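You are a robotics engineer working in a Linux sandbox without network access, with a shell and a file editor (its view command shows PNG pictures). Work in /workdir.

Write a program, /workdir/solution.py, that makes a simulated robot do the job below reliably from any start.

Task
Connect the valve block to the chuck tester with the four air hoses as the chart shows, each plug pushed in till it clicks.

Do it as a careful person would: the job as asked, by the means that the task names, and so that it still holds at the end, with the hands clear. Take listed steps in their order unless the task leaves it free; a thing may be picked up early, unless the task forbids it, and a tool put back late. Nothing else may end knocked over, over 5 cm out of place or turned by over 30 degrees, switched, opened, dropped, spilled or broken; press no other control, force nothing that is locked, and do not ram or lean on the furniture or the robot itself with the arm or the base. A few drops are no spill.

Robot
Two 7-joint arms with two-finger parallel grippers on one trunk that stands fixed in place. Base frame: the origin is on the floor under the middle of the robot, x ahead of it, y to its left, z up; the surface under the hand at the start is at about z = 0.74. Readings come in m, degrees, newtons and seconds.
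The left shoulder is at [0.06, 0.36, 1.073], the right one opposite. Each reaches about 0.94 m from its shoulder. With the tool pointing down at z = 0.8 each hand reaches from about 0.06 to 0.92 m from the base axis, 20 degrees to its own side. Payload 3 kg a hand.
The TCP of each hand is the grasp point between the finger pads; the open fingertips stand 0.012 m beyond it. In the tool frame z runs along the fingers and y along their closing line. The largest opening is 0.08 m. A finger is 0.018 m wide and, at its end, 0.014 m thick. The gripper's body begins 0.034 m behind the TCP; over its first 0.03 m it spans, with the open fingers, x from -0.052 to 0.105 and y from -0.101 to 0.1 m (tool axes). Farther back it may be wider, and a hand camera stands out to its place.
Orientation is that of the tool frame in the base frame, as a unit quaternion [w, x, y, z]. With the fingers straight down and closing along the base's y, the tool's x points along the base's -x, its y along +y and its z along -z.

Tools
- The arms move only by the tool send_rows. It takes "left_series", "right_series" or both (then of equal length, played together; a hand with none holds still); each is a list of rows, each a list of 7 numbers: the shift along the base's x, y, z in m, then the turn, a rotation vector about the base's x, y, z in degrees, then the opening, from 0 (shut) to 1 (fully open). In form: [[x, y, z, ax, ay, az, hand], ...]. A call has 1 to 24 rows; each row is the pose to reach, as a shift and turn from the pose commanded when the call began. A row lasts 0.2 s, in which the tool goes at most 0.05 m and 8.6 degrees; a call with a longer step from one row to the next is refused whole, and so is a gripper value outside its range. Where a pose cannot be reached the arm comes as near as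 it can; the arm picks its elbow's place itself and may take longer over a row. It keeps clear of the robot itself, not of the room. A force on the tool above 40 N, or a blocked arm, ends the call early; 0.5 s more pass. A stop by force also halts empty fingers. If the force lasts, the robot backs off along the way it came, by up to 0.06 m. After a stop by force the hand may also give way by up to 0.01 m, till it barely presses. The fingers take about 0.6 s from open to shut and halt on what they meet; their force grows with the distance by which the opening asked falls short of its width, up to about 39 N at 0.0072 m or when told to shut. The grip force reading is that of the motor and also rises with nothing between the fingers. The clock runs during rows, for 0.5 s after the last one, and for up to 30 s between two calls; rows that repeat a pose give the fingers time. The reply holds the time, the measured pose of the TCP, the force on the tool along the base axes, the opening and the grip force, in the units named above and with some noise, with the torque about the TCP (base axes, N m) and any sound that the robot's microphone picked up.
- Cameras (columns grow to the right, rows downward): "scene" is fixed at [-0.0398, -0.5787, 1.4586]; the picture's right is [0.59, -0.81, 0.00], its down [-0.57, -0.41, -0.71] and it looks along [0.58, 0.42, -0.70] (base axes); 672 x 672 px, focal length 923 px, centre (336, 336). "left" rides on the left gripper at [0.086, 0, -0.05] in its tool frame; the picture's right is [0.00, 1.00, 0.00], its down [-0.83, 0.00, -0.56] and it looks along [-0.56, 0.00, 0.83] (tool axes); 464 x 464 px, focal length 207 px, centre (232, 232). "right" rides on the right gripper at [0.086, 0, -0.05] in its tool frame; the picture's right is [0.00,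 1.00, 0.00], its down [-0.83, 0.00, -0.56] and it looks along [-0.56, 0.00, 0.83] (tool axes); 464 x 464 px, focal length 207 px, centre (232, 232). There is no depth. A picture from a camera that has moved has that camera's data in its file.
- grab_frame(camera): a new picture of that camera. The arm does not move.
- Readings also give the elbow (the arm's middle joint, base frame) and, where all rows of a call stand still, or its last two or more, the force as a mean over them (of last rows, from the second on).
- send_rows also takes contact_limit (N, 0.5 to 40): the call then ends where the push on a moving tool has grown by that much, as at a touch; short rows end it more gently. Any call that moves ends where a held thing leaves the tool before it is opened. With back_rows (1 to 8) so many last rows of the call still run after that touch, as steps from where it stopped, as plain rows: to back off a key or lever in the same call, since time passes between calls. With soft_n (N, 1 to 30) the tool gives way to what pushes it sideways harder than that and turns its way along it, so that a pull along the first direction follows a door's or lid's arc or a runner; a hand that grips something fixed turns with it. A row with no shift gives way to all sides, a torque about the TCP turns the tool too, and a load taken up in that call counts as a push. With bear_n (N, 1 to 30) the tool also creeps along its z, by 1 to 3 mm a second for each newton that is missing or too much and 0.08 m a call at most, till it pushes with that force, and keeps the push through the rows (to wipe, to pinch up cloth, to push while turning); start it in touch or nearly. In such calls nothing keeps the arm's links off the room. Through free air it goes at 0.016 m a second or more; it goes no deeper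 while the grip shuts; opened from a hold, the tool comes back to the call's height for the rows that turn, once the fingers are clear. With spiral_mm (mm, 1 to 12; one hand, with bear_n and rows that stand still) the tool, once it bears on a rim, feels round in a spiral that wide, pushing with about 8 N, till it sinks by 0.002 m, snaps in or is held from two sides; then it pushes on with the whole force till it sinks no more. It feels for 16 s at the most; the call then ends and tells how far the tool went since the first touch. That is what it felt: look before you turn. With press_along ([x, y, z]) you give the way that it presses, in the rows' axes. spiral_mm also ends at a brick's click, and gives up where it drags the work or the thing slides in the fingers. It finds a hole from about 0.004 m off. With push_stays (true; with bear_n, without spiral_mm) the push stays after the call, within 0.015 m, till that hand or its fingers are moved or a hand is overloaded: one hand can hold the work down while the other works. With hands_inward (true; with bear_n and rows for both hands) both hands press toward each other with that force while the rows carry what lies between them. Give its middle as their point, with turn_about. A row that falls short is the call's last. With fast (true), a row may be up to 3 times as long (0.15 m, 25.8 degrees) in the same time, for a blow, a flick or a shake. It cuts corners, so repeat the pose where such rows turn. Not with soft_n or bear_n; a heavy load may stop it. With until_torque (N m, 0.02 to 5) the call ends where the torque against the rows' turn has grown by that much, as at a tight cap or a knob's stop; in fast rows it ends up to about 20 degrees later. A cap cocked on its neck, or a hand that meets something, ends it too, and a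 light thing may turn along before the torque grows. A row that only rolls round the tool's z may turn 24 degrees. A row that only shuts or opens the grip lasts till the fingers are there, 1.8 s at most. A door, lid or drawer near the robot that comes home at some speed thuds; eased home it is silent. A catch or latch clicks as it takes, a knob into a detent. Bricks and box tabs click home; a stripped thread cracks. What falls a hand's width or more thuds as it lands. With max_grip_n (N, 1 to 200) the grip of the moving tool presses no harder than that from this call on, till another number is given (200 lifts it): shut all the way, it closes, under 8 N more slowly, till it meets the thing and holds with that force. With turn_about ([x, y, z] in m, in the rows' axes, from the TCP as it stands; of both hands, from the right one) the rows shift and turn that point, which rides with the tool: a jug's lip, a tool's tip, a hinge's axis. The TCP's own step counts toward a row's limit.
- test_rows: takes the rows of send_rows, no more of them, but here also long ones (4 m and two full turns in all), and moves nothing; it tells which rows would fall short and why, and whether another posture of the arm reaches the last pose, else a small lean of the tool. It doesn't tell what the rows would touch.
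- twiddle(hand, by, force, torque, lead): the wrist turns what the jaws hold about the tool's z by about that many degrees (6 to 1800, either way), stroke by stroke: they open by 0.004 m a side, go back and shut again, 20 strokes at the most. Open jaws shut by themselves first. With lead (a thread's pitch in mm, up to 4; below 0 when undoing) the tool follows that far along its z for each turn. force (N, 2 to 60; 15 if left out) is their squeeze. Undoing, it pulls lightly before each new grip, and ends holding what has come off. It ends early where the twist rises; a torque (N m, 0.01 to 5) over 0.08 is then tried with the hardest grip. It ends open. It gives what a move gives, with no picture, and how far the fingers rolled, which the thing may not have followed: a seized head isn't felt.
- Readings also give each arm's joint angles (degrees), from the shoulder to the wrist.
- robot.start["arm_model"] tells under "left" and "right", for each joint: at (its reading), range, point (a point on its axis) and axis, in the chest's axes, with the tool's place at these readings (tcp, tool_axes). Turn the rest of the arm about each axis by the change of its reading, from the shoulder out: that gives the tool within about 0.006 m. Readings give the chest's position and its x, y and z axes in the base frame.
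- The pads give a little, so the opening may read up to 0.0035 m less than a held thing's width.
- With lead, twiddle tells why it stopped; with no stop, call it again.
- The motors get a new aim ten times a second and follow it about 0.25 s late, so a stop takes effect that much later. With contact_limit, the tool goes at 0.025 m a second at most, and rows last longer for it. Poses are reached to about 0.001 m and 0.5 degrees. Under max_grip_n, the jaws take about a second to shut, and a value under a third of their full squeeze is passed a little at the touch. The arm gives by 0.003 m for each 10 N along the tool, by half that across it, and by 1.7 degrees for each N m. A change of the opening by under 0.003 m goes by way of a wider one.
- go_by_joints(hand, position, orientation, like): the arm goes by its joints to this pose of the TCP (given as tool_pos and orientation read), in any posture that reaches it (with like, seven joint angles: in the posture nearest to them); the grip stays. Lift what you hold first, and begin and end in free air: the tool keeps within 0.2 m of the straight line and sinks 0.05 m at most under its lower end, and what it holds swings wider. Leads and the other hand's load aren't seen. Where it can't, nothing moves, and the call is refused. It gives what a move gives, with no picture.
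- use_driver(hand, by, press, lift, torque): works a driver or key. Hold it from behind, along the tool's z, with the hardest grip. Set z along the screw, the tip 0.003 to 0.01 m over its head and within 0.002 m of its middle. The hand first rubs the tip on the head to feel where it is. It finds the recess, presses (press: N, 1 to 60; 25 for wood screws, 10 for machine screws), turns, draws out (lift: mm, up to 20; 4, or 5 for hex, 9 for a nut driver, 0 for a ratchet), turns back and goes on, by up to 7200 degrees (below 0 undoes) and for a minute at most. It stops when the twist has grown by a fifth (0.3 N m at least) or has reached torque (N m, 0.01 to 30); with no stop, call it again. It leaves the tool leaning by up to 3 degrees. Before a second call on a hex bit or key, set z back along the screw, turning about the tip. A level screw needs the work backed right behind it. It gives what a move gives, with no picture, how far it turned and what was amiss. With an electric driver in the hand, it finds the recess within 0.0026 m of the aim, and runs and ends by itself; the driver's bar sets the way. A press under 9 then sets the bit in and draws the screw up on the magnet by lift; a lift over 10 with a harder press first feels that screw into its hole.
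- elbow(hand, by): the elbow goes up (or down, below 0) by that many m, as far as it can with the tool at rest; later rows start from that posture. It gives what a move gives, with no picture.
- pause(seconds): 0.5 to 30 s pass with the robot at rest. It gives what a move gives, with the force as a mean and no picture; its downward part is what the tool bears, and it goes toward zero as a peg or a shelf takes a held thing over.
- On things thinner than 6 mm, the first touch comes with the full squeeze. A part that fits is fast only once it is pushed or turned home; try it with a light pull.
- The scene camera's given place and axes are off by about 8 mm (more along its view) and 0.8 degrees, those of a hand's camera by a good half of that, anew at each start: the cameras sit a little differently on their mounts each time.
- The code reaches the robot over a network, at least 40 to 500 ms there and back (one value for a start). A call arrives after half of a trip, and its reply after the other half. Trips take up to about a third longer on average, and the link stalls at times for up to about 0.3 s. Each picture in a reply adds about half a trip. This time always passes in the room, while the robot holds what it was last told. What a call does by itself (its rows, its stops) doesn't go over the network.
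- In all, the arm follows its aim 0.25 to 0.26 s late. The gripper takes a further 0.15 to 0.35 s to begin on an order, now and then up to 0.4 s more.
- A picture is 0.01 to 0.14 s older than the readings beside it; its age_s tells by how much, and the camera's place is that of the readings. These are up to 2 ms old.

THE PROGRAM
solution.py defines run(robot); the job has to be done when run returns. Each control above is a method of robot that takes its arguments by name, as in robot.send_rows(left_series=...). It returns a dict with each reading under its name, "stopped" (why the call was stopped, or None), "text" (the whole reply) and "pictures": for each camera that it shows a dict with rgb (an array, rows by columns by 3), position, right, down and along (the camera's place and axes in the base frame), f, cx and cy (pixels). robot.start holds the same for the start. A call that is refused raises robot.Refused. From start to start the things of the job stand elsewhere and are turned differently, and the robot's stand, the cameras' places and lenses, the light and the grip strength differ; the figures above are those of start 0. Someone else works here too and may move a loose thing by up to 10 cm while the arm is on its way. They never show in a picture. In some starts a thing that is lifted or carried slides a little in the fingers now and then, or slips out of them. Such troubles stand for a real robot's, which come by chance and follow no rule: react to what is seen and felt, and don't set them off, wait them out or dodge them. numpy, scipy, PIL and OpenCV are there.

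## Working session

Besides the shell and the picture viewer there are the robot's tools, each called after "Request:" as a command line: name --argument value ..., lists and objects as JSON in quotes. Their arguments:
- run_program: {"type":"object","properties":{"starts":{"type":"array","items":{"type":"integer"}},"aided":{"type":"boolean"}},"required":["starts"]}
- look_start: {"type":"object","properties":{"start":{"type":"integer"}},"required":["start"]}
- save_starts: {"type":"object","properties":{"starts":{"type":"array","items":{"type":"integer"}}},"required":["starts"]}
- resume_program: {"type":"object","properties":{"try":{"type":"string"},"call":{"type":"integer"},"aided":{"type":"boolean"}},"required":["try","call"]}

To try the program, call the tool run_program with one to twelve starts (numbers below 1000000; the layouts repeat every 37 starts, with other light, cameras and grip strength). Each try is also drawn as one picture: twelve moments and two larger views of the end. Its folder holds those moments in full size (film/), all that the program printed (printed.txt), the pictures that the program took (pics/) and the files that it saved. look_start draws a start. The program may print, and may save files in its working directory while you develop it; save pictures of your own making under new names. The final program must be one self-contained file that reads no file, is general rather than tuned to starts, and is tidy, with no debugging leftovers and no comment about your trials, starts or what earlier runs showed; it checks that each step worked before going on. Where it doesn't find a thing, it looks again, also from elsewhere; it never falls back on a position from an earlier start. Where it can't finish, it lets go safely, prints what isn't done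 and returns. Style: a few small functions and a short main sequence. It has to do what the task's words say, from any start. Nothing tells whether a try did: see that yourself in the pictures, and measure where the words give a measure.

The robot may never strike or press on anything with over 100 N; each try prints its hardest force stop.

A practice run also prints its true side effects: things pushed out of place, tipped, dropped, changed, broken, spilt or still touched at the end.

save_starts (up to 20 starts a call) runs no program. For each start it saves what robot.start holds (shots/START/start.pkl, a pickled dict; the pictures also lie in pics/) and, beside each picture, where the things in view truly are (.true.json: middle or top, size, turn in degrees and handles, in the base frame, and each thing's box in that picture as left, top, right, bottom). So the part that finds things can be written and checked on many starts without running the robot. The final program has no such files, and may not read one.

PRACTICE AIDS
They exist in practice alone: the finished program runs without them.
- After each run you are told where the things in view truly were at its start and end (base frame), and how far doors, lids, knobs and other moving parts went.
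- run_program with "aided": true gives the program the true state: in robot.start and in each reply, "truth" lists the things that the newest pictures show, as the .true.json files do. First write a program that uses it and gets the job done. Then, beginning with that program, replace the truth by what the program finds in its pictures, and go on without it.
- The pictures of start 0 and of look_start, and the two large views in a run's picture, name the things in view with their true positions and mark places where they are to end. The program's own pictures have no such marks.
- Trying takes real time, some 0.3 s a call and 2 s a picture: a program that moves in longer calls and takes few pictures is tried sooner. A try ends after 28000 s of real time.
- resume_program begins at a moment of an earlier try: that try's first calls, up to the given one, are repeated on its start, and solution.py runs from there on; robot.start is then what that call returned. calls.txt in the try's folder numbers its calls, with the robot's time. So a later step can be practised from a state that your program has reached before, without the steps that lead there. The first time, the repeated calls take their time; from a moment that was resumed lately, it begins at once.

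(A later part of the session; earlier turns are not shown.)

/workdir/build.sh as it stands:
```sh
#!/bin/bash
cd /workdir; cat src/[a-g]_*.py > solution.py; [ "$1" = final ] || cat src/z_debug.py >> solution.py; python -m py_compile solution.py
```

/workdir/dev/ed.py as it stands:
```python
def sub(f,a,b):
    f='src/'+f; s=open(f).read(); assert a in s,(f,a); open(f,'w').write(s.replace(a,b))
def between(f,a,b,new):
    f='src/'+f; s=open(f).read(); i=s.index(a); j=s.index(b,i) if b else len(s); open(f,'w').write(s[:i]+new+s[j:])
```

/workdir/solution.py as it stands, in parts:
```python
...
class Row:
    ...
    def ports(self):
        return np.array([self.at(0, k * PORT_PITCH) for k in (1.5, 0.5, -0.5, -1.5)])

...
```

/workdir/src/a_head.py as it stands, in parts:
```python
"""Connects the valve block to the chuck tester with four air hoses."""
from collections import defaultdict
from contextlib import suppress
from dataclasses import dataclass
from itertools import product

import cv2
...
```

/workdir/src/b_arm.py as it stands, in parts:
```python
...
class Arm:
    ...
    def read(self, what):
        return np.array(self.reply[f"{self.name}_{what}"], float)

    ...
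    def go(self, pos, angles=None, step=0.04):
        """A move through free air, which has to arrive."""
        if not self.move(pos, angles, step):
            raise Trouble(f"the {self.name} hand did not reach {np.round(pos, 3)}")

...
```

Request:
run_program --starts '[5003,5106,5209,5312,5415,5518,5621,5724,5827,5930,6033,6136]'

```text
start 5003: the program ran to its end; ended at 596 s after 277 calls; force stops 0; side effects: none; picture: runs/035_start5003/film.png
truly, at the start (base frame, m): red air hose middle [0.425, -0.126, 0.744]; red hose plug middle [0.426, 0.119, 0.748], turned -167.0 degrees; red hose plug middle [0.423, -0.372, 0.748], turned -164.0 degrees; blue air hose middle [0.305, -0.006, 0.744]; blue hose plug middle [0.316, 0.239, 0.748], turned -170.0 degrees; blue hose plug middle [0.294, -0.251, 0.748], turned -173.0 degrees; yellow air hose middle [0.549, -0.153, 0.744]; yellow hose plug middle [0.5, 0.087, 0.748], turned -149.0 degrees; yellow hose plug middle [0.598, -0.394, 0.748], turned -150.0 degrees; green air hose middle [0.372, -0.124, 0.744]; green hose plug middle [0.374, 0.122, 0.748], turned -168.0 degrees; green hose plug middle [0.368, -0.369, 0.748], turned -168.0 degrees; hose chart middle [0.758, -0.128, 0.873], turned -97.0 degrees; brass height sleeve middle [0.49, -0.56, 0.794], turned -90.0 degrees
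truly, at the end (base frame, m): red air hose middle [0.455, -0.041, 0.764]; red hose plug middle [0.56, 0.11, 0.785], turned 42.0 degrees; red hose plug middle [0.56, -0.189, 0.785], turned 143.0 degrees; blue air hose middle [0.455, -0.084, 0.765]; blue hose plug middle [0.56, 0.07, 0.785], turned -97.0 degrees; blue hose plug middle [0.561, -0.23, 0.785], turned 97.0 degrees; yellow air hose middle [0.435, -0.045, 0.763]; yellow hose plug middle [0.56, 0.03, 0.785], turned 20.0 degrees; yellow hose plug middle [0.56, -0.11, 0.785], turned 127.0 degrees; green air hose middle [0.434, -0.087, 0.767]; green hose plug middle [0.56, -0.01, 0.785], turned 94.0 degrees; green hose plug middle [0.56, -0.15, 0.785], turned -55.0 degrees; brass height sleeve middle [0.49, -0.56, 0.794], turned -90.0 degrees; round anvil middle [0.37, -0.56, 0.757], turned -90.0 degrees; anvil holder middle [0.37, -0.56, 0.747], turned -90.0 degrees; hose chart middle [0.758, -0.128, 0.873], turned -97.0 degrees
All eight plugs have clicked in and are seen home.
~yL ~yR J bR J yL-30 yR !check_hold@123 yR rL+45 !check_hold@160 rL rR J gR J bL gL J

start 5106: the program ran to its end; ended at 541 s after 277 calls; force stops 0; side effects: none; picture: runs/035_start5106/film.png
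truly, at the start (base frame, m): red air hose middle [0.536, -0.126, 0.744]; red hose plug middle [0.54, 0.12, 0.748], turned -168.0 degrees; red hose plug middle [0.532, -0.371, 0.748], turned -164.0 degrees; blue air hose middle [0.313, -0.094, 0.744]; blue hose plug middle [0.298, 0.151, 0.748], turned -164.0 degrees; blue hose plug middle [0.327, -0.339, 0.748], turned -167.0 degrees; yellow air hose middle [0.478, -0.021, 0.744]; yellow hose plug middle [0.508, 0.222, 0.748], turned -168.0 degrees; yellow hose plug middle [0.448, -0.265, 0.748], turned -169.0 degrees; green air hose middle [0.421, -0.14, 0.744]; green hose plug middle [0.401, 0.105, 0.748], turned -163.0 degrees; green hose plug middle [0.441, -0.384, 0.748], turned -162.0 degrees; hose chart middle [0.792, -0.141, 0.873], turned -96.0 degrees
truly, at the end (base frame, m): red air hose middle [0.455, -0.043, 0.764]; red hose plug middle [0.56, 0.11, 0.785], turned -90.0 degrees; red hose plug middle [0.561, -0.19, 0.785], turned 91.0 degrees; blue air hose middle [0.453, -0.08, 0.774]; blue hose plug middle [0.56, 0.07, 0.785], turned -85.0 degrees; blue hose plug middle [0.561, -0.23, 0.785], turned -78.0 degrees; yellow air hose middle [0.434, -0.045, 0.763]; yellow hose plug middle [0.56, 0.03, 0.785], turned -38.0 degrees; yellow hose plug middle [0.56, -0.11, 0.785], turned 105.0 degrees; green air hose middle [0.434, -0.084, 0.766]; green hose plug middle [0.56, -0.01, 0.785], turned -90.0 degrees; green hose plug middle [0.56, -0.15, 0.785], turned 6.0 degrees; brass height sleeve middle [0.49, -0.56, 0.794], turned -90.0 degrees; round anvil middle [0.37, -0.56, 0.757], turned -90.0 degrees; anvil holder middle [0.37, -0.56, 0.747], turned -90.0 degrees; hose chart middle [0.792, -0.141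, 0.873], turned -96.0 degrees
All eight plugs have clicked in and are seen home.
~rR J ~rL J ~rL yL J rR+20 !check_hold@114 rR J rL yR+35 (22:24,1) gL bL J gR J bR J

start 5209: the program ran to its end; ended at 498 s after 246 calls; force stops 0; side effects: none; picture: runs/035_start5209/film.png
truly, at the start (base frame, m): red air hose middle [0.435, -0.002, 0.745]; red hose plug middle [0.435, 0.241, 0.748], turned -175.0 degrees; red hose plug middle [0.504, -0.23, 0.749], turned -59.0 degrees; blue air hose middle [0.32, -0.036, 0.744]; blue hose plug middle [0.321, -0.281, 0.748], turned -170.0 degrees; yellow air hose middle [0.488, -0.068, 0.744]; yellow hose plug middle [0.489, 0.178, 0.748], turned 173.0 degrees; yellow hose plug middle [0.485, -0.313, 0.748], turned -161.0 degrees; green air hose middle [0.437, -0.134, 0.744]; green hose plug middle [0.477, 0.107, 0.748], turned 53.0 degrees; green hose plug middle [0.404, -0.375, 0.748], turned -168.0 degrees; brass height sleeve middle [0.49, -0.56, 0.794], turned -90.0 degrees; hose chart middle [0.772, -0.078, 0.873], turned -83.0 degrees; round anvil middle [0.37, -0.56, 0.757], turned -90.0 degrees; anvil holder middle [0.37, -0.56, 0.747], turned -90.0 degrees
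truly, at the end (base frame, m): red air hose middle [0.454, -0.04, 0.763]; red hose plug middle [0.56, 0.11, 0.785], turned -89.0 degrees; red hose plug middle [0.56, -0.19, 0.785], turned -90.0 degrees; blue air hose middle [0.453, -0.081, 0.775]; blue hose plug middle [0.56, 0.07, 0.785], turned -102.0 degrees; blue hose plug middle [0.561, -0.23, 0.785], turned -70.0 degrees; yellow air hose middle [0.435, -0.048, 0.763]; yellow hose plug middle [0.56, 0.03, 0.785], turned 55.0 degrees; yellow hose plug middle [0.56, -0.11, 0.785], turned -106.0 degrees; green air hose middle [0.434, -0.085, 0.766]; green hose plug middle [0.56, -0.01, 0.785], turned -71.0 degrees; green hose plug middle [0.56, -0.15, 0.785], turned 13.0 degrees; brass height sleeve middle [0.49, -0.56, 0.794], turned -90.0 degrees; round anvil middle [0.37, -0.56, 0.757], turned -90.0 degrees; anvil holder middle [0.37, -0.56, 0.747], turned -90.0 degrees; hose chart middle [0.772, -0.078, 0.873], turned -83.0 degrees
All eight plugs have clicked in and are seen home.
~gL J ~rR J rL rR+45 yL J yR+50 J gL gR bL bR J

start 5312: the program ran to its end; ended at 613 s after 276 calls; force stops 0; side effects: none; picture: runs/035_start5312/film.png
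truly, at the start (base frame, m): red air hose middle [0.459, -0.105, 0.744]; red hose plug middle [0.435, 0.139, 0.748], turned -177.0 degrees; red hose plug middle [0.499, -0.347, 0.748], turned -166.0 degrees; blue air hose middle [0.304, 0.027, 0.744]; blue hose plug middle [0.332, 0.271, 0.748], turned -174.0 degrees; blue hose plug middle [0.275, -0.216, 0.748], turned -177.0 degrees; yellow air hose middle [0.532, 0.002, 0.744]; yellow hose plug middle [0.567, 0.244, 0.748], turned 172.0 degrees; yellow hose plug middle [0.533, -0.242, 0.748], turned -170.0 degrees; green air hose middle [0.456, -0.116, 0.749]; green hose plug middle [0.511, 0.123, 0.748], turned 167.0 degrees; green hose plug middle [0.438, -0.359, 0.748], turned 1.0 degrees; hose chart middle [0.757, -0.131, 0.873], turned -108.0 degrees; brass height sleeve middle [0.49, -0.51, 0.794], turned -90.0 degrees; round anvil middle [0.37, -0.51, 0.757], turned -90.0 degrees; anvil holder middle [0.37, -0.51, 0.747], turned -90.0 degrees
truly, at the end (base frame, m): red air hose middle [0.456, 0.007, 0.763]; red hose plug middle [0.56, 0.16, 0.785], turned -81.0 degrees; red hose plug middle [0.561, -0.14, 0.785], turned 147.0 degrees; blue air hose middle [0.453, -0.031, 0.774]; blue hose plug middle [0.56, 0.12, 0.785], turned 88.0 degrees; blue hose plug middle [0.561, -0.18, 0.785], turned -39.0 degrees; yellow air hose middle [0.435, 0.005, 0.763]; yellow hose plug middle [0.56, 0.08, 0.785], turned 12.0 degrees; yellow hose plug middle [0.561, -0.06, 0.785], turned -169.0 degrees; green air hose middle [0.435, -0.037, 0.765]; green hose plug middle [0.56, 0.04, 0.785], turned -78.0 degrees; green hose plug middle [0.561, -0.1, 0.785], turned -101.0 degrees; brass height sleeve middle [0.49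, -0.51, 0.794], turned -90.0 degrees; round anvil middle [0.37, -0.51, 0.757], turned -90.0 degrees; anvil holder middle [0.37, -0.51, 0.747], turned -90.0 degrees; hose chart middle [0.757, -0.131, 0.873], turned -108.0 degrees
All eight plugs have clicked in and are seen home.
~rL J ~gL J ~yR ~yL J ~yL yL yR rR+55 gR J gL+10 rL bL J bR

start 5415: the program ran to its end; ended at 523 s after 257 calls; force stops 0; side effects: none; picture: runs/035_start5415/film.png
truly, at the start (base frame, m): red air hose middle [0.491, -0.21, 0.744]; red hose plug middle [0.564, 0.024, 0.748], turned 160.0 degrees; red hose plug middle [0.408, -0.441, 0.748], turned 154.0 degrees; blue air hose middle [0.28, -0.081, 0.744]; blue hose plug middle [0.274, 0.164, 0.748], turned -166.0 degrees; blue hose plug middle [0.287, -0.327, 0.748], turned -169.0 degrees; yellow air hose middle [0.48, -0.063, 0.745]; yellow hose plug middle [0.475, 0.181, 0.748], turned -22.0 degrees; yellow hose plug middle [0.542, -0.297, 0.748], turned -68.0 degrees; green air hose middle [0.36, -0.119, 0.744]; green hose plug middle [0.353, 0.126, 0.748], turned -166.0 degrees; green hose plug middle [0.368, -0.365, 0.748], turned -165.0 degrees; hose chart middle [0.776, -0.136, 0.873], turned -103.0 degrees; brass height sleeve middle [0.49, -0.61, 0.794], turned -90.0 degrees
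truly, at the end (base frame, m): red air hose middle [0.455, -0.094, 0.763]; red hose plug middle [0.56, 0.06, 0.785], turned -90.0 degrees; red hose plug middle [0.56, -0.24, 0.785], turned -106.0 degrees; blue air hose middle [0.453, -0.131, 0.774]; blue hose plug middle [0.56, 0.02, 0.785], turned 86.0 degrees; blue hose plug middle [0.56, -0.28, 0.785], turned 86.0 degrees; yellow air hose middle [0.435, -0.096, 0.763]; yellow hose plug middle [0.56, -0.02, 0.785], turned -76.0 degrees; yellow hose plug middle [0.56, -0.16, 0.785], turned -90.0 degrees; green air hose middle [0.435, -0.137, 0.765]; green hose plug middle [0.56, -0.06, 0.785], turned -104.0 degrees; green hose plug middle [0.56, -0.2, 0.785], turned 176.0 degrees; brass height sleeve middle [0.49, -0.61, 0.794], turned -90.0 degrees; round anvil middle [0.37, -0.61, 0.757], turned -90.0 degrees; anvil holder middle [0.37, -0.61, 0.747], turned -90.0 degrees; hose chart middle [0.776, -0.136, 0.873], turned -103.0 degrees
All eight plugs have clicked in and are seen home.
~yR J ~rL J ~yR yL yR+15 (22:15,0) J rR J rL gR J gL bL bR

start 5518: the program ran to its end; ended at 550 s after 250 calls; force stops 0; side effects: none; picture: runs/035_start5518/film.png
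truly, at the start (base frame, m): red air hose middle [0.517, -0.208, 0.745]; red hose plug middle [0.603, 0.016, 0.748], turned -128.0 degrees; red hose plug middle [0.512, -0.448, 0.748], turned 161.0 degrees; blue air hose middle [0.384, -0.151, 0.745]; blue hose plug middle [0.419, 0.091, 0.748], turned -110.0 degrees; blue hose plug middle [0.383, -0.396, 0.748], turned 86.0 degrees; yellow air hose middle [0.577, -0.186, 0.744]; yellow hose plug middle [0.522, 0.053, 0.748], turned -139.0 degrees; yellow hose plug middle [0.631, -0.425, 0.748], turned -144.0 degrees; green air hose middle [0.396, -0.082, 0.744]; green hose plug middle [0.359, 0.16, 0.748], turned -169.0 degrees; green hose plug middle [0.432, -0.325, 0.748], turned -170.0 degrees; hose chart middle [0.798, -0.192, 0.873], turned -90.0 degrees; brass height sleeve middle [0.54, -0.61, 0.794], turned -90.0 degrees; round anvil middle [0.42, -0.61, 0.757], turned -90.0 degrees; anvil holder middle [0.42, -0.61, 0.747], turned -90.0 degrees
truly, at the end (base frame, m): red air hose middle [0.506, -0.094, 0.761]; red hose plug middle [0.61, 0.06, 0.785], turned -90.0 degrees; red hose plug middle [0.61, -0.24, 0.785], turned 175.0 degrees; blue air hose middle [0.503, -0.132, 0.771]; blue hose plug middle [0.61, 0.02, 0.785], turned -112.0 degrees; blue hose plug middle [0.61, -0.28, 0.785], turned -114.0 degrees; yellow air hose middle [0.485, -0.101, 0.763]; yellow hose plug middle [0.61, -0.02, 0.785], turned -44.0 degrees; yellow hose plug middle [0.61, -0.16, 0.785], turned 105.0 degrees; green air hose middle [0.486, -0.12, 0.765]; green hose plug middle [0.61, -0.06, 0.785], turned 100.0 degrees; green hose plug middle [0.61, -0.2, 0.785], turned -125.0 degrees; brass height sleeve middle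 [0.54, -0.61, 0.794], turned -90.0 degrees; round anvil middle [0.42, -0.61, 0.757], turned -90.0 degrees; anvil holder middle [0.42, -0.61, 0.747], turned -90.0 degrees; hose chart middle [0.798, -0.192, 0.873], turned -90.0 degrees
All eight plugs have clicked in and are seen home.
~yL ~rL ~yR gR-10 rR J rL yR bR J yL gL bL

start 5621: the program ran to its end; ended at 657 s after 310 calls; force stops 0; side effects: none; picture: runs/035_start5621/film.png
truly, at the start (base frame, m): red air hose middle [0.481, -0.16, 0.744]; red hose plug middle [0.495, 0.085, 0.748], turned -170.0 degrees; red hose plug middle [0.466, -0.405, 0.748], turned 155.0 degrees; blue air hose middle [0.297, -0.07, 0.744]; blue hose plug middle [0.279, 0.174, 0.748], turned -163.0 degrees; blue hose plug middle [0.315, -0.315, 0.748], turned -166.0 degrees; yellow air hose middle [0.548, -0.109, 0.744]; yellow hose plug middle [0.561, 0.136, 0.748], turned -171.0 degrees; yellow hose plug middle [0.511, -0.351, 0.748], turned 159.0 degrees; green air hose middle [0.432, -0.001, 0.744]; green hose plug middle [0.47, 0.242, 0.748], turned -177.0 degrees; green hose plug middle [0.395, -0.243, 0.748], turned -176.0 degrees; hose chart middle [0.754, -0.073, 0.873], turned -97.0 degrees; brass height sleeve middle [0.49, -0.56, 0.794], turned -90.0 degrees
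truly, at the end (base frame, m): red air hose middle [0.454, -0.045, 0.767]; red hose plug middle [0.56, 0.11, 0.785], turned -91.0 degrees; red hose plug middle [0.56, -0.19, 0.785], turned 91.0 degrees; blue air hose middle [0.455, -0.081, 0.765]; blue hose plug middle [0.56, 0.07, 0.785], turned -33.0 degrees; blue hose plug middle [0.561, -0.23, 0.785], turned 97.0 degrees; yellow air hose middle [0.435, -0.047, 0.763]; yellow hose plug middle [0.56, 0.03, 0.785], turned -54.0 degrees; yellow hose plug middle [0.561, -0.11, 0.785], turned 92.0 degrees; green air hose middle [0.434, -0.084, 0.767]; green hose plug middle [0.56, -0.01, 0.785], turned 170.0 degrees; green hose plug middle [0.561, -0.15, 0.785], turned 43.0 degrees; brass height sleeve middle [0.49, -0.56, 0.794], turned -90.0 degrees; round anvil middle [0.37, -0.56, 0.757], turned -90.0 degrees; anvil holder middle [0.37, -0.56, 0.747], turned -90.0 degrees; hose chart middle [0.754, -0.073, 0.873], turned -97.0 degrees
All eight plugs have clicked in and are seen home.
~rL ~yL J ~yL J ~yL J ~yR yL+15 rL !pick_up@128 bL J bR J rL+5 !pick_up@182 rR+15 J ^rL !draw_out@216 yR gR J gL rL J

start 5724: the program ran to its end; ended at 644 s after 288 calls; force stops 0; side effects: none; picture: runs/035_start5724/film.png
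truly, at the start (base frame, m): red air hose middle [0.549, -0.139, 0.744]; red hose plug middle [0.556, 0.106, 0.748], turned -169.0 degrees; red hose plug middle [0.541, -0.384, 0.748], turned -165.0 degrees; blue air hose middle [0.328, -0.212, 0.744]; blue hose plug middle [0.334, 0.033, 0.748], turned -168.0 degrees; blue hose plug middle [0.323, -0.458, 0.748], turned -172.0 degrees; yellow air hose middle [0.492, -0.23, 0.744]; yellow hose plug middle [0.485, 0.015, 0.748], turned -159.0 degrees; yellow hose plug middle [0.5, -0.476, 0.748], turned -160.0 degrees; green air hose middle [0.419, -0.177, 0.744]; green hose plug middle [0.446, 0.068, 0.748], turned -174.0 degrees; green hose plug middle [0.391, -0.42, 0.748], turned -174.0 degrees; brass height sleeve middle [0.49, -0.66, 0.794], turned -90.0 degrees; round anvil middle [0.37, -0.66, 0.757], turned -90.0 degrees; hose chart middle [0.788, -0.21, 0.873], turned -80.0 degrees; anvil holder middle [0.37, -0.66, 0.747], turned -90.0 degrees
truly, at the end (base frame, m): red air hose middle [0.455, -0.142, 0.763]; red hose plug middle [0.56, 0.01, 0.785], turned -99.0 degrees; red hose plug middle [0.56, -0.29, 0.785], turned -32.0 degrees; blue air hose middle [0.453, -0.182, 0.77]; blue hose plug middle [0.56, -0.03, 0.785], turned 83.0 degrees; blue hose plug middle [0.56, -0.33, 0.785], turned 91.0 degrees; yellow air hose middle [0.435, -0.145, 0.762]; yellow hose plug middle [0.56, -0.07, 0.785], turned -70.0 degrees; yellow hose plug middle [0.56, -0.21, 0.785], turned -170.0 degrees; green air hose middle [0.434, -0.187, 0.769]; green hose plug middle [0.56, -0.11, 0.785], turned 58.0 degrees; green hose plug middle [0.56, -0.25, 0.785], turned 92.0 degrees; brass height sleeve middle [0.49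, -0.66, 0.794], turned -90.0 degrees; round anvil middle [0.37, -0.66, 0.757], turned -90.0 degrees; anvil holder middle [0.37, -0.66, 0.747], turned -90.0 degrees; hose chart middle [0.788, -0.21, 0.873], turned -80.0 degrees
All eight plugs have clicked in and are seen home.
J ~yL J ~rR J ~rL J yR J rL+30 (22:29,-0) (30:0,0) !push_in@123 rL rR+40 J yL (22:12,3) gR J gL bR bL

start 5827: the program ran to its end; ended at 475 s after 245 calls; force stops 0; side effects: none; picture: runs/035_start5827/film.png
truly, at the start (base frame, m): red air hose middle [0.501, -0.14, 0.745]; red hose plug middle [0.469, 0.102, 0.748], turned 179.0 degrees; red hose plug middle [0.582, -0.369, 0.748], turned -62.0 degrees; blue air hose middle [0.357, -0.156, 0.744]; blue hose plug middle [0.342, 0.089, 0.748], turned -164.0 degrees; blue hose plug middle [0.371, -0.401, 0.748], turned -167.0 degrees; yellow air hose middle [0.54, -0.08, 0.744]; yellow hose plug middle [0.557, 0.163, 0.748], turned -174.0 degrees; yellow hose plug middle [0.51, -0.323, 0.748], turned 160.0 degrees; green air hose middle [0.417, -0.166, 0.744]; green hose plug middle [0.42, 0.08, 0.748], turned -168.0 degrees; green hose plug middle [0.414, -0.411, 0.748], turned -168.0 degrees; brass height sleeve middle [0.54, -0.61, 0.794], turned -90.0 degrees; round anvil middle [0.42, -0.61, 0.757], turned -90.0 degrees
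truly, at the end (base frame, m): red air hose middle [0.504, -0.093, 0.767]; red hose plug middle [0.61, 0.06, 0.785], turned -90.0 degrees; red hose plug middle [0.61, -0.24, 0.785], turned -140.0 degrees; blue air hose middle [0.503, -0.132, 0.773]; blue hose plug middle [0.61, 0.02, 0.785], turned 89.0 degrees; blue hose plug middle [0.611, -0.28, 0.785], turned 102.0 degrees; yellow air hose middle [0.485, -0.096, 0.763]; yellow hose plug middle [0.61, -0.02, 0.785], turned -22.0 degrees; yellow hose plug middle [0.611, -0.16, 0.785], turned 107.0 degrees; green air hose middle [0.484, -0.133, 0.766]; green hose plug middle [0.61, -0.06, 0.785], turned 32.0 degrees; green hose plug middle [0.611, -0.2, 0.785], turned -94.0 degrees; brass height sleeve middle [0.54, -0.61, 0.794], turned -90.0 degrees; round anvil middle [0.42, -0.61, 0.757], turned -90.0 degrees; anvil holder middle [0.42, -0.61, 0.747], turned -90.0 degrees
All eight plugs have clicked in and are seen home.
~rR J ~yL J rR J yL+20 yR rL gL gR J bR J bL

start 5930: the program ran to its end; ended at 579 s after 269 calls; force stops 0; side effects: none; picture: runs/035_start5930/film.png
truly, at the start (base frame, m): red air hose middle [0.651, 0.018, 0.744]; red hose plug middle [0.658, 0.263, 0.748], turned -168.0 degrees; red hose plug middle [0.643, -0.227, 0.748], turned -165.0 degrees; blue air hose middle [0.451, -0.091, 0.744]; blue hose plug middle [0.414, 0.152, 0.748], turned -157.0 degrees; blue hose plug middle [0.487, -0.334, 0.748], turned -161.0 degrees; yellow air hose middle [0.546, -0.064, 0.745]; yellow hose plug middle [0.559, 0.181, 0.748], turned 151.0 degrees; yellow hose plug middle [0.51, -0.307, 0.749], turned -105.0 degrees; green air hose middle [0.487, -0.098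, 0.744]; green hose plug middle [0.488, 0.142, 0.748], turned 158.0 degrees; green hose plug middle [0.582, -0.311, 0.748], turned -161.0 degrees; brass height sleeve middle [0.59, -0.51, 0.794], turned -90.0 degrees; round anvil middle [0.47, -0.51, 0.757], turned -90.0 degrees; anvil holder middle [0.47, -0.51, 0.747], turned -90.0 degrees; hose chart middle [0.887, -0.099, 0.873], turned -92.0 degrees
truly, at the end (base frame, m): red air hose middle [0.556, 0.008, 0.762]; red hose plug middle [0.66, 0.16, 0.785], turned 87.0 degrees; red hose plug middle [0.66, -0.14, 0.785], turned -12.0 degrees; blue air hose middle [0.553, -0.03, 0.773]; blue hose plug middle [0.66, 0.12, 0.785], turned -79.0 degrees; blue hose plug middle [0.66, -0.18, 0.785], turned -5.0 degrees; yellow air hose middle [0.537, -0.01, 0.764]; yellow hose plug middle [0.66, 0.08, 0.785], turned 53.0 degrees; yellow hose plug middle [0.66, -0.06, 0.785], turned 48.0 degrees; green air hose middle [0.536, -0.03, 0.763]; green hose plug middle [0.66, 0.04, 0.785], turned -98.0 degrees; green hose plug middle [0.661, -0.1, 0.785], turned -104.0 degrees; brass height sleeve middle [0.59, -0.51, 0.794], turned -90.0 degrees; round anvil middle [0.47, -0.51, 0.757], turned -90.0 degrees; anvil holder middle [0.47, -0.51, 0.747], turned -90.0 degrees; hose chart middle [0.887, -0.099, 0.873], turned -92.0 degrees
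All eight plugs have clicked in and are seen home.
~yL J ~rR J ~rL J rL yL+15 !carry@114 yL rR-5 gR gL bL yR+10 bR

start 6033: the program ran to its end; ended at 568 s after 265 calls; force stops 0; side effects: none; picture: runs/035_start6033/film.png
truly, at the start (base frame, m): red air hose middle [0.472, -0.095, 0.745]; red hose plug middle [0.415, 0.144, 0.748], turned -174.0 degrees; red hose plug middle [0.537, -0.331, 0.748], turned -2.0 degrees; blue air hose middle [0.317, -0.096, 0.744]; blue hose plug middle [0.304, 0.15, 0.748], turned -164.0 degrees; blue hose plug middle [0.33, -0.341, 0.748], turned -167.0 degrees; yellow air hose middle [0.491, -0.115, 0.744]; yellow hose plug middle [0.52, 0.127, 0.748], turned -169.0 degrees; yellow hose plug middle [0.455, -0.356, 0.748], turned 176.0 degrees; green air hose middle [0.343, -0.013, 0.744]; green hose plug middle [0.345, 0.233, 0.748], turned -169.0 degrees; green hose plug middle [0.34, -0.258, 0.748], turned -168.0 degrees; brass height sleeve middle [0.49, -0.56, 0.794], turned -90.0 degrees; hose chart middle [0.794, -0.123, 0.873], turned -88.0 degrees; round anvil middle [0.37, -0.56, 0.757], turned -90.0 degrees
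truly, at the end (base frame, m): red air hose middle [0.455, -0.041, 0.765]; red hose plug middle [0.56, 0.11, 0.785], turned -76.0 degrees; red hose plug middle [0.56, -0.19, 0.785], turned 104.0 degrees; blue air hose middle [0.453, -0.084, 0.769]; blue hose plug middle [0.56, 0.07, 0.785], turned -88.0 degrees; blue hose plug middle [0.56, -0.23, 0.785], turned 98.0 degrees; yellow air hose middle [0.435, -0.044, 0.761]; yellow hose plug middle [0.56, 0.03, 0.785], turned 44.0 degrees; yellow hose plug middle [0.56, -0.11, 0.785], turned -116.0 degrees; green air hose middle [0.434, -0.084, 0.769]; green hose plug middle [0.56, -0.01, 0.785], turned 82.0 degrees; green hose plug middle [0.56, -0.15, 0.785], turned -82.0 degrees; brass height sleeve middle [0.49, -0.56, 0.794], turned -90.0 degrees; round anvil middle [0.37, -0.56, 0.757], turned -90.0 degrees; anvil holder middle [0.37, -0.56, 0.747], turned -90.0 degrees; hose chart middle [0.794, -0.123, 0.873], turned -88.0 degrees
All eight plugs have clicked in and are seen home.
~yL J ~rR J rR+60 !pick_up@80 yL+60 rR+25 rL J yR J gL gR+20 J bR bL J

start 6136: the program ran to its end; ended at 530 s after 266 calls; force stops 0; side effects: none; picture: runs/035_start6136/film.png
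truly, at the start (base frame, m): red air hose middle [0.525, 0.018, 0.744]; red hose plug middle [0.529, 0.263, 0.748], turned -168.0 degrees; red hose plug middle [0.52, -0.228, 0.748], turned -165.0 degrees; blue air hose middle [0.307, 0.035, 0.744]; blue hose plug middle [0.279, 0.279, 0.748], turned -161.0 degrees; blue hose plug middle [0.334, -0.209, 0.748], turned -164.0 degrees; yellow air hose middle [0.488, 0.092, 0.744]; yellow hose plug middle [0.501, 0.337, 0.748], turned -164.0 degrees; yellow hose plug middle [0.474, -0.153, 0.748], turned -165.0 degrees; green air hose middle [0.401, -0.025, 0.744]; green hose plug middle [0.372, 0.219, 0.748], turned -161.0 degrees; green hose plug middle [0.429, -0.269, 0.748], turned -160.0 degrees; hose chart middle [0.801, -0.044, 0.873], turned -86.0 degrees
truly, at the end (base frame, m): red air hose middle [0.455, 0.058, 0.763]; red hose plug middle [0.56, 0.21, 0.785], turned -79.0 degrees; red hose plug middle [0.561, -0.09, 0.785], turned 102.0 degrees; blue air hose middle [0.453, 0.019, 0.774]; blue hose plug middle [0.56, 0.17, 0.785], turned 111.0 degrees; blue hose plug middle [0.561, -0.13, 0.785], turned 24.0 degrees; yellow air hose middle [0.435, 0.054, 0.763]; yellow hose plug middle [0.56, 0.13, 0.785], turned -44.0 degrees; yellow hose plug middle [0.56, -0.01, 0.785], turned -90.0 degrees; green air hose middle [0.435, 0.013, 0.766]; green hose plug middle [0.56, 0.09, 0.785], turned -78.0 degrees; green hose plug middle [0.56, -0.05, 0.785], turned 83.0 degrees; brass height sleeve middle [0.49, -0.46, 0.794], turned -90.0 degrees; round anvil middle [0.37, -0.46, 0.757], turned -90.0 degrees; anvil holder middle [0.37, -0.46, 0.747], turned -90.0 degrees; hose chart middle [0.801, -0.044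, 0.873], turned -86.0 degrees
All eight plugs have clicked in and are seen home.
~yR J ~rL ~rR J yL (22:15,1) rR+20 rL J yR+5 gL gR J bL !pick_up@218 bL bR
```

```bash
cd /workdir && python - <<'EOF'
exec(open('dev/ed.py').read())
sub('b_arm.py','hand did not reach {np.round(pos, 3)}','hand stopped short of {np.round(pos, 3)}')
sub('a_head.py','''"""Connects the valve block to the chuck tester with four air hoses."""
''','''"""Connects the valve block to the chuck tester with four air hoses.

The hand cameras measure both rows of ports. Then, one plug at a time: look over the bench, grip the handiest
plug, feel it into its port till it clicks, and look again. Hemmed-in plugs are first drawn into the open.
"""
''')
EOF
cp -r src src_bak_035; ./build.sh final && awk 'length>120' solution.py; grep -n -i -E "debug|pickle|open\(|truth|start [0-9]|trial|TODO" solution.py; wc -l solution.py; grep -n "#" solution.py | cut -c1-140; tail -32 solution.py
```

```text
920 solution.py
16:# The chart: valve port and tester port of each hose. Labels run from the robot's left.
20:# The bench mat's colour; each hose's hue in degrees, and the saturation at its edge against that mat.
24:# Sizes in m.
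29:# Joint angles in degrees, far from all limits and with the elbow a little outward.
47:# ---------------------------------------------------------------- arms
170:# ---------------------------------------------------------------- pictures
205:# ---------------------------------------------------------------- the two blocks
299:# ---------------------------------------------------------------- plugs
394:# ---------------------------------------------------------------- the bench
400:# The gripper in its own axes: body, rear box, camera, wrist; and a finger from its pad outward.
409:# Collars, blocks, solenoids, chuck and chart, seen from the middle of the ports:
410:# how far inward each begins, its middle leftward, its half width and its top.
415:# Other places to look from: how far inward and outward of the usual one, and the turn of the hand.
565:# ---------------------------------------------------------------- the steps
831:# ---------------------------------------------------------------- the job
    return steps[end], end


def plug_all(arms, bench):
    """Works until every plug is seen home in its port, or has had its share of tries."""
    while plugs := {end: plug for end, plug in overlook(arms, bench).items() if len(bench.tried[end]) < 14}:
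        step, end = next_step(bench, plugs)
        arm = arms[end[1]]
        bench.tried[end].append(step)
        try:
            step(arm, bench, plugs[end])
        except Trouble as trouble:
            print(f"Trying again with the {end[0]} hose: {trouble}.")
            if arm.holds():
                with suppress(Trouble):
                    lay_aside(arm, bench, end[0])
            let_go(arm)
        park(arm, bench)


def run(robot):
    arms = {name: Arm(robot, name) for name in SIDE}
    bench = Bench()
    try:
        survey(arms, bench)
        plug_all(arms, bench)
    except (Trouble, robot.Refused) as trouble:
        print(f"Giving up: {trouble}.")
        for arm in arms.values():
            let_go(arm)
    undone = [f"{colour} in {CHART[colour][name == 'right']}" for colour, name in [*bench.open_ends(), *bench.proud]]
    print(f"Not plugged in: {', '.join(undone)}." if undone else "All eight plugs have clicked in and are seen home.")
```

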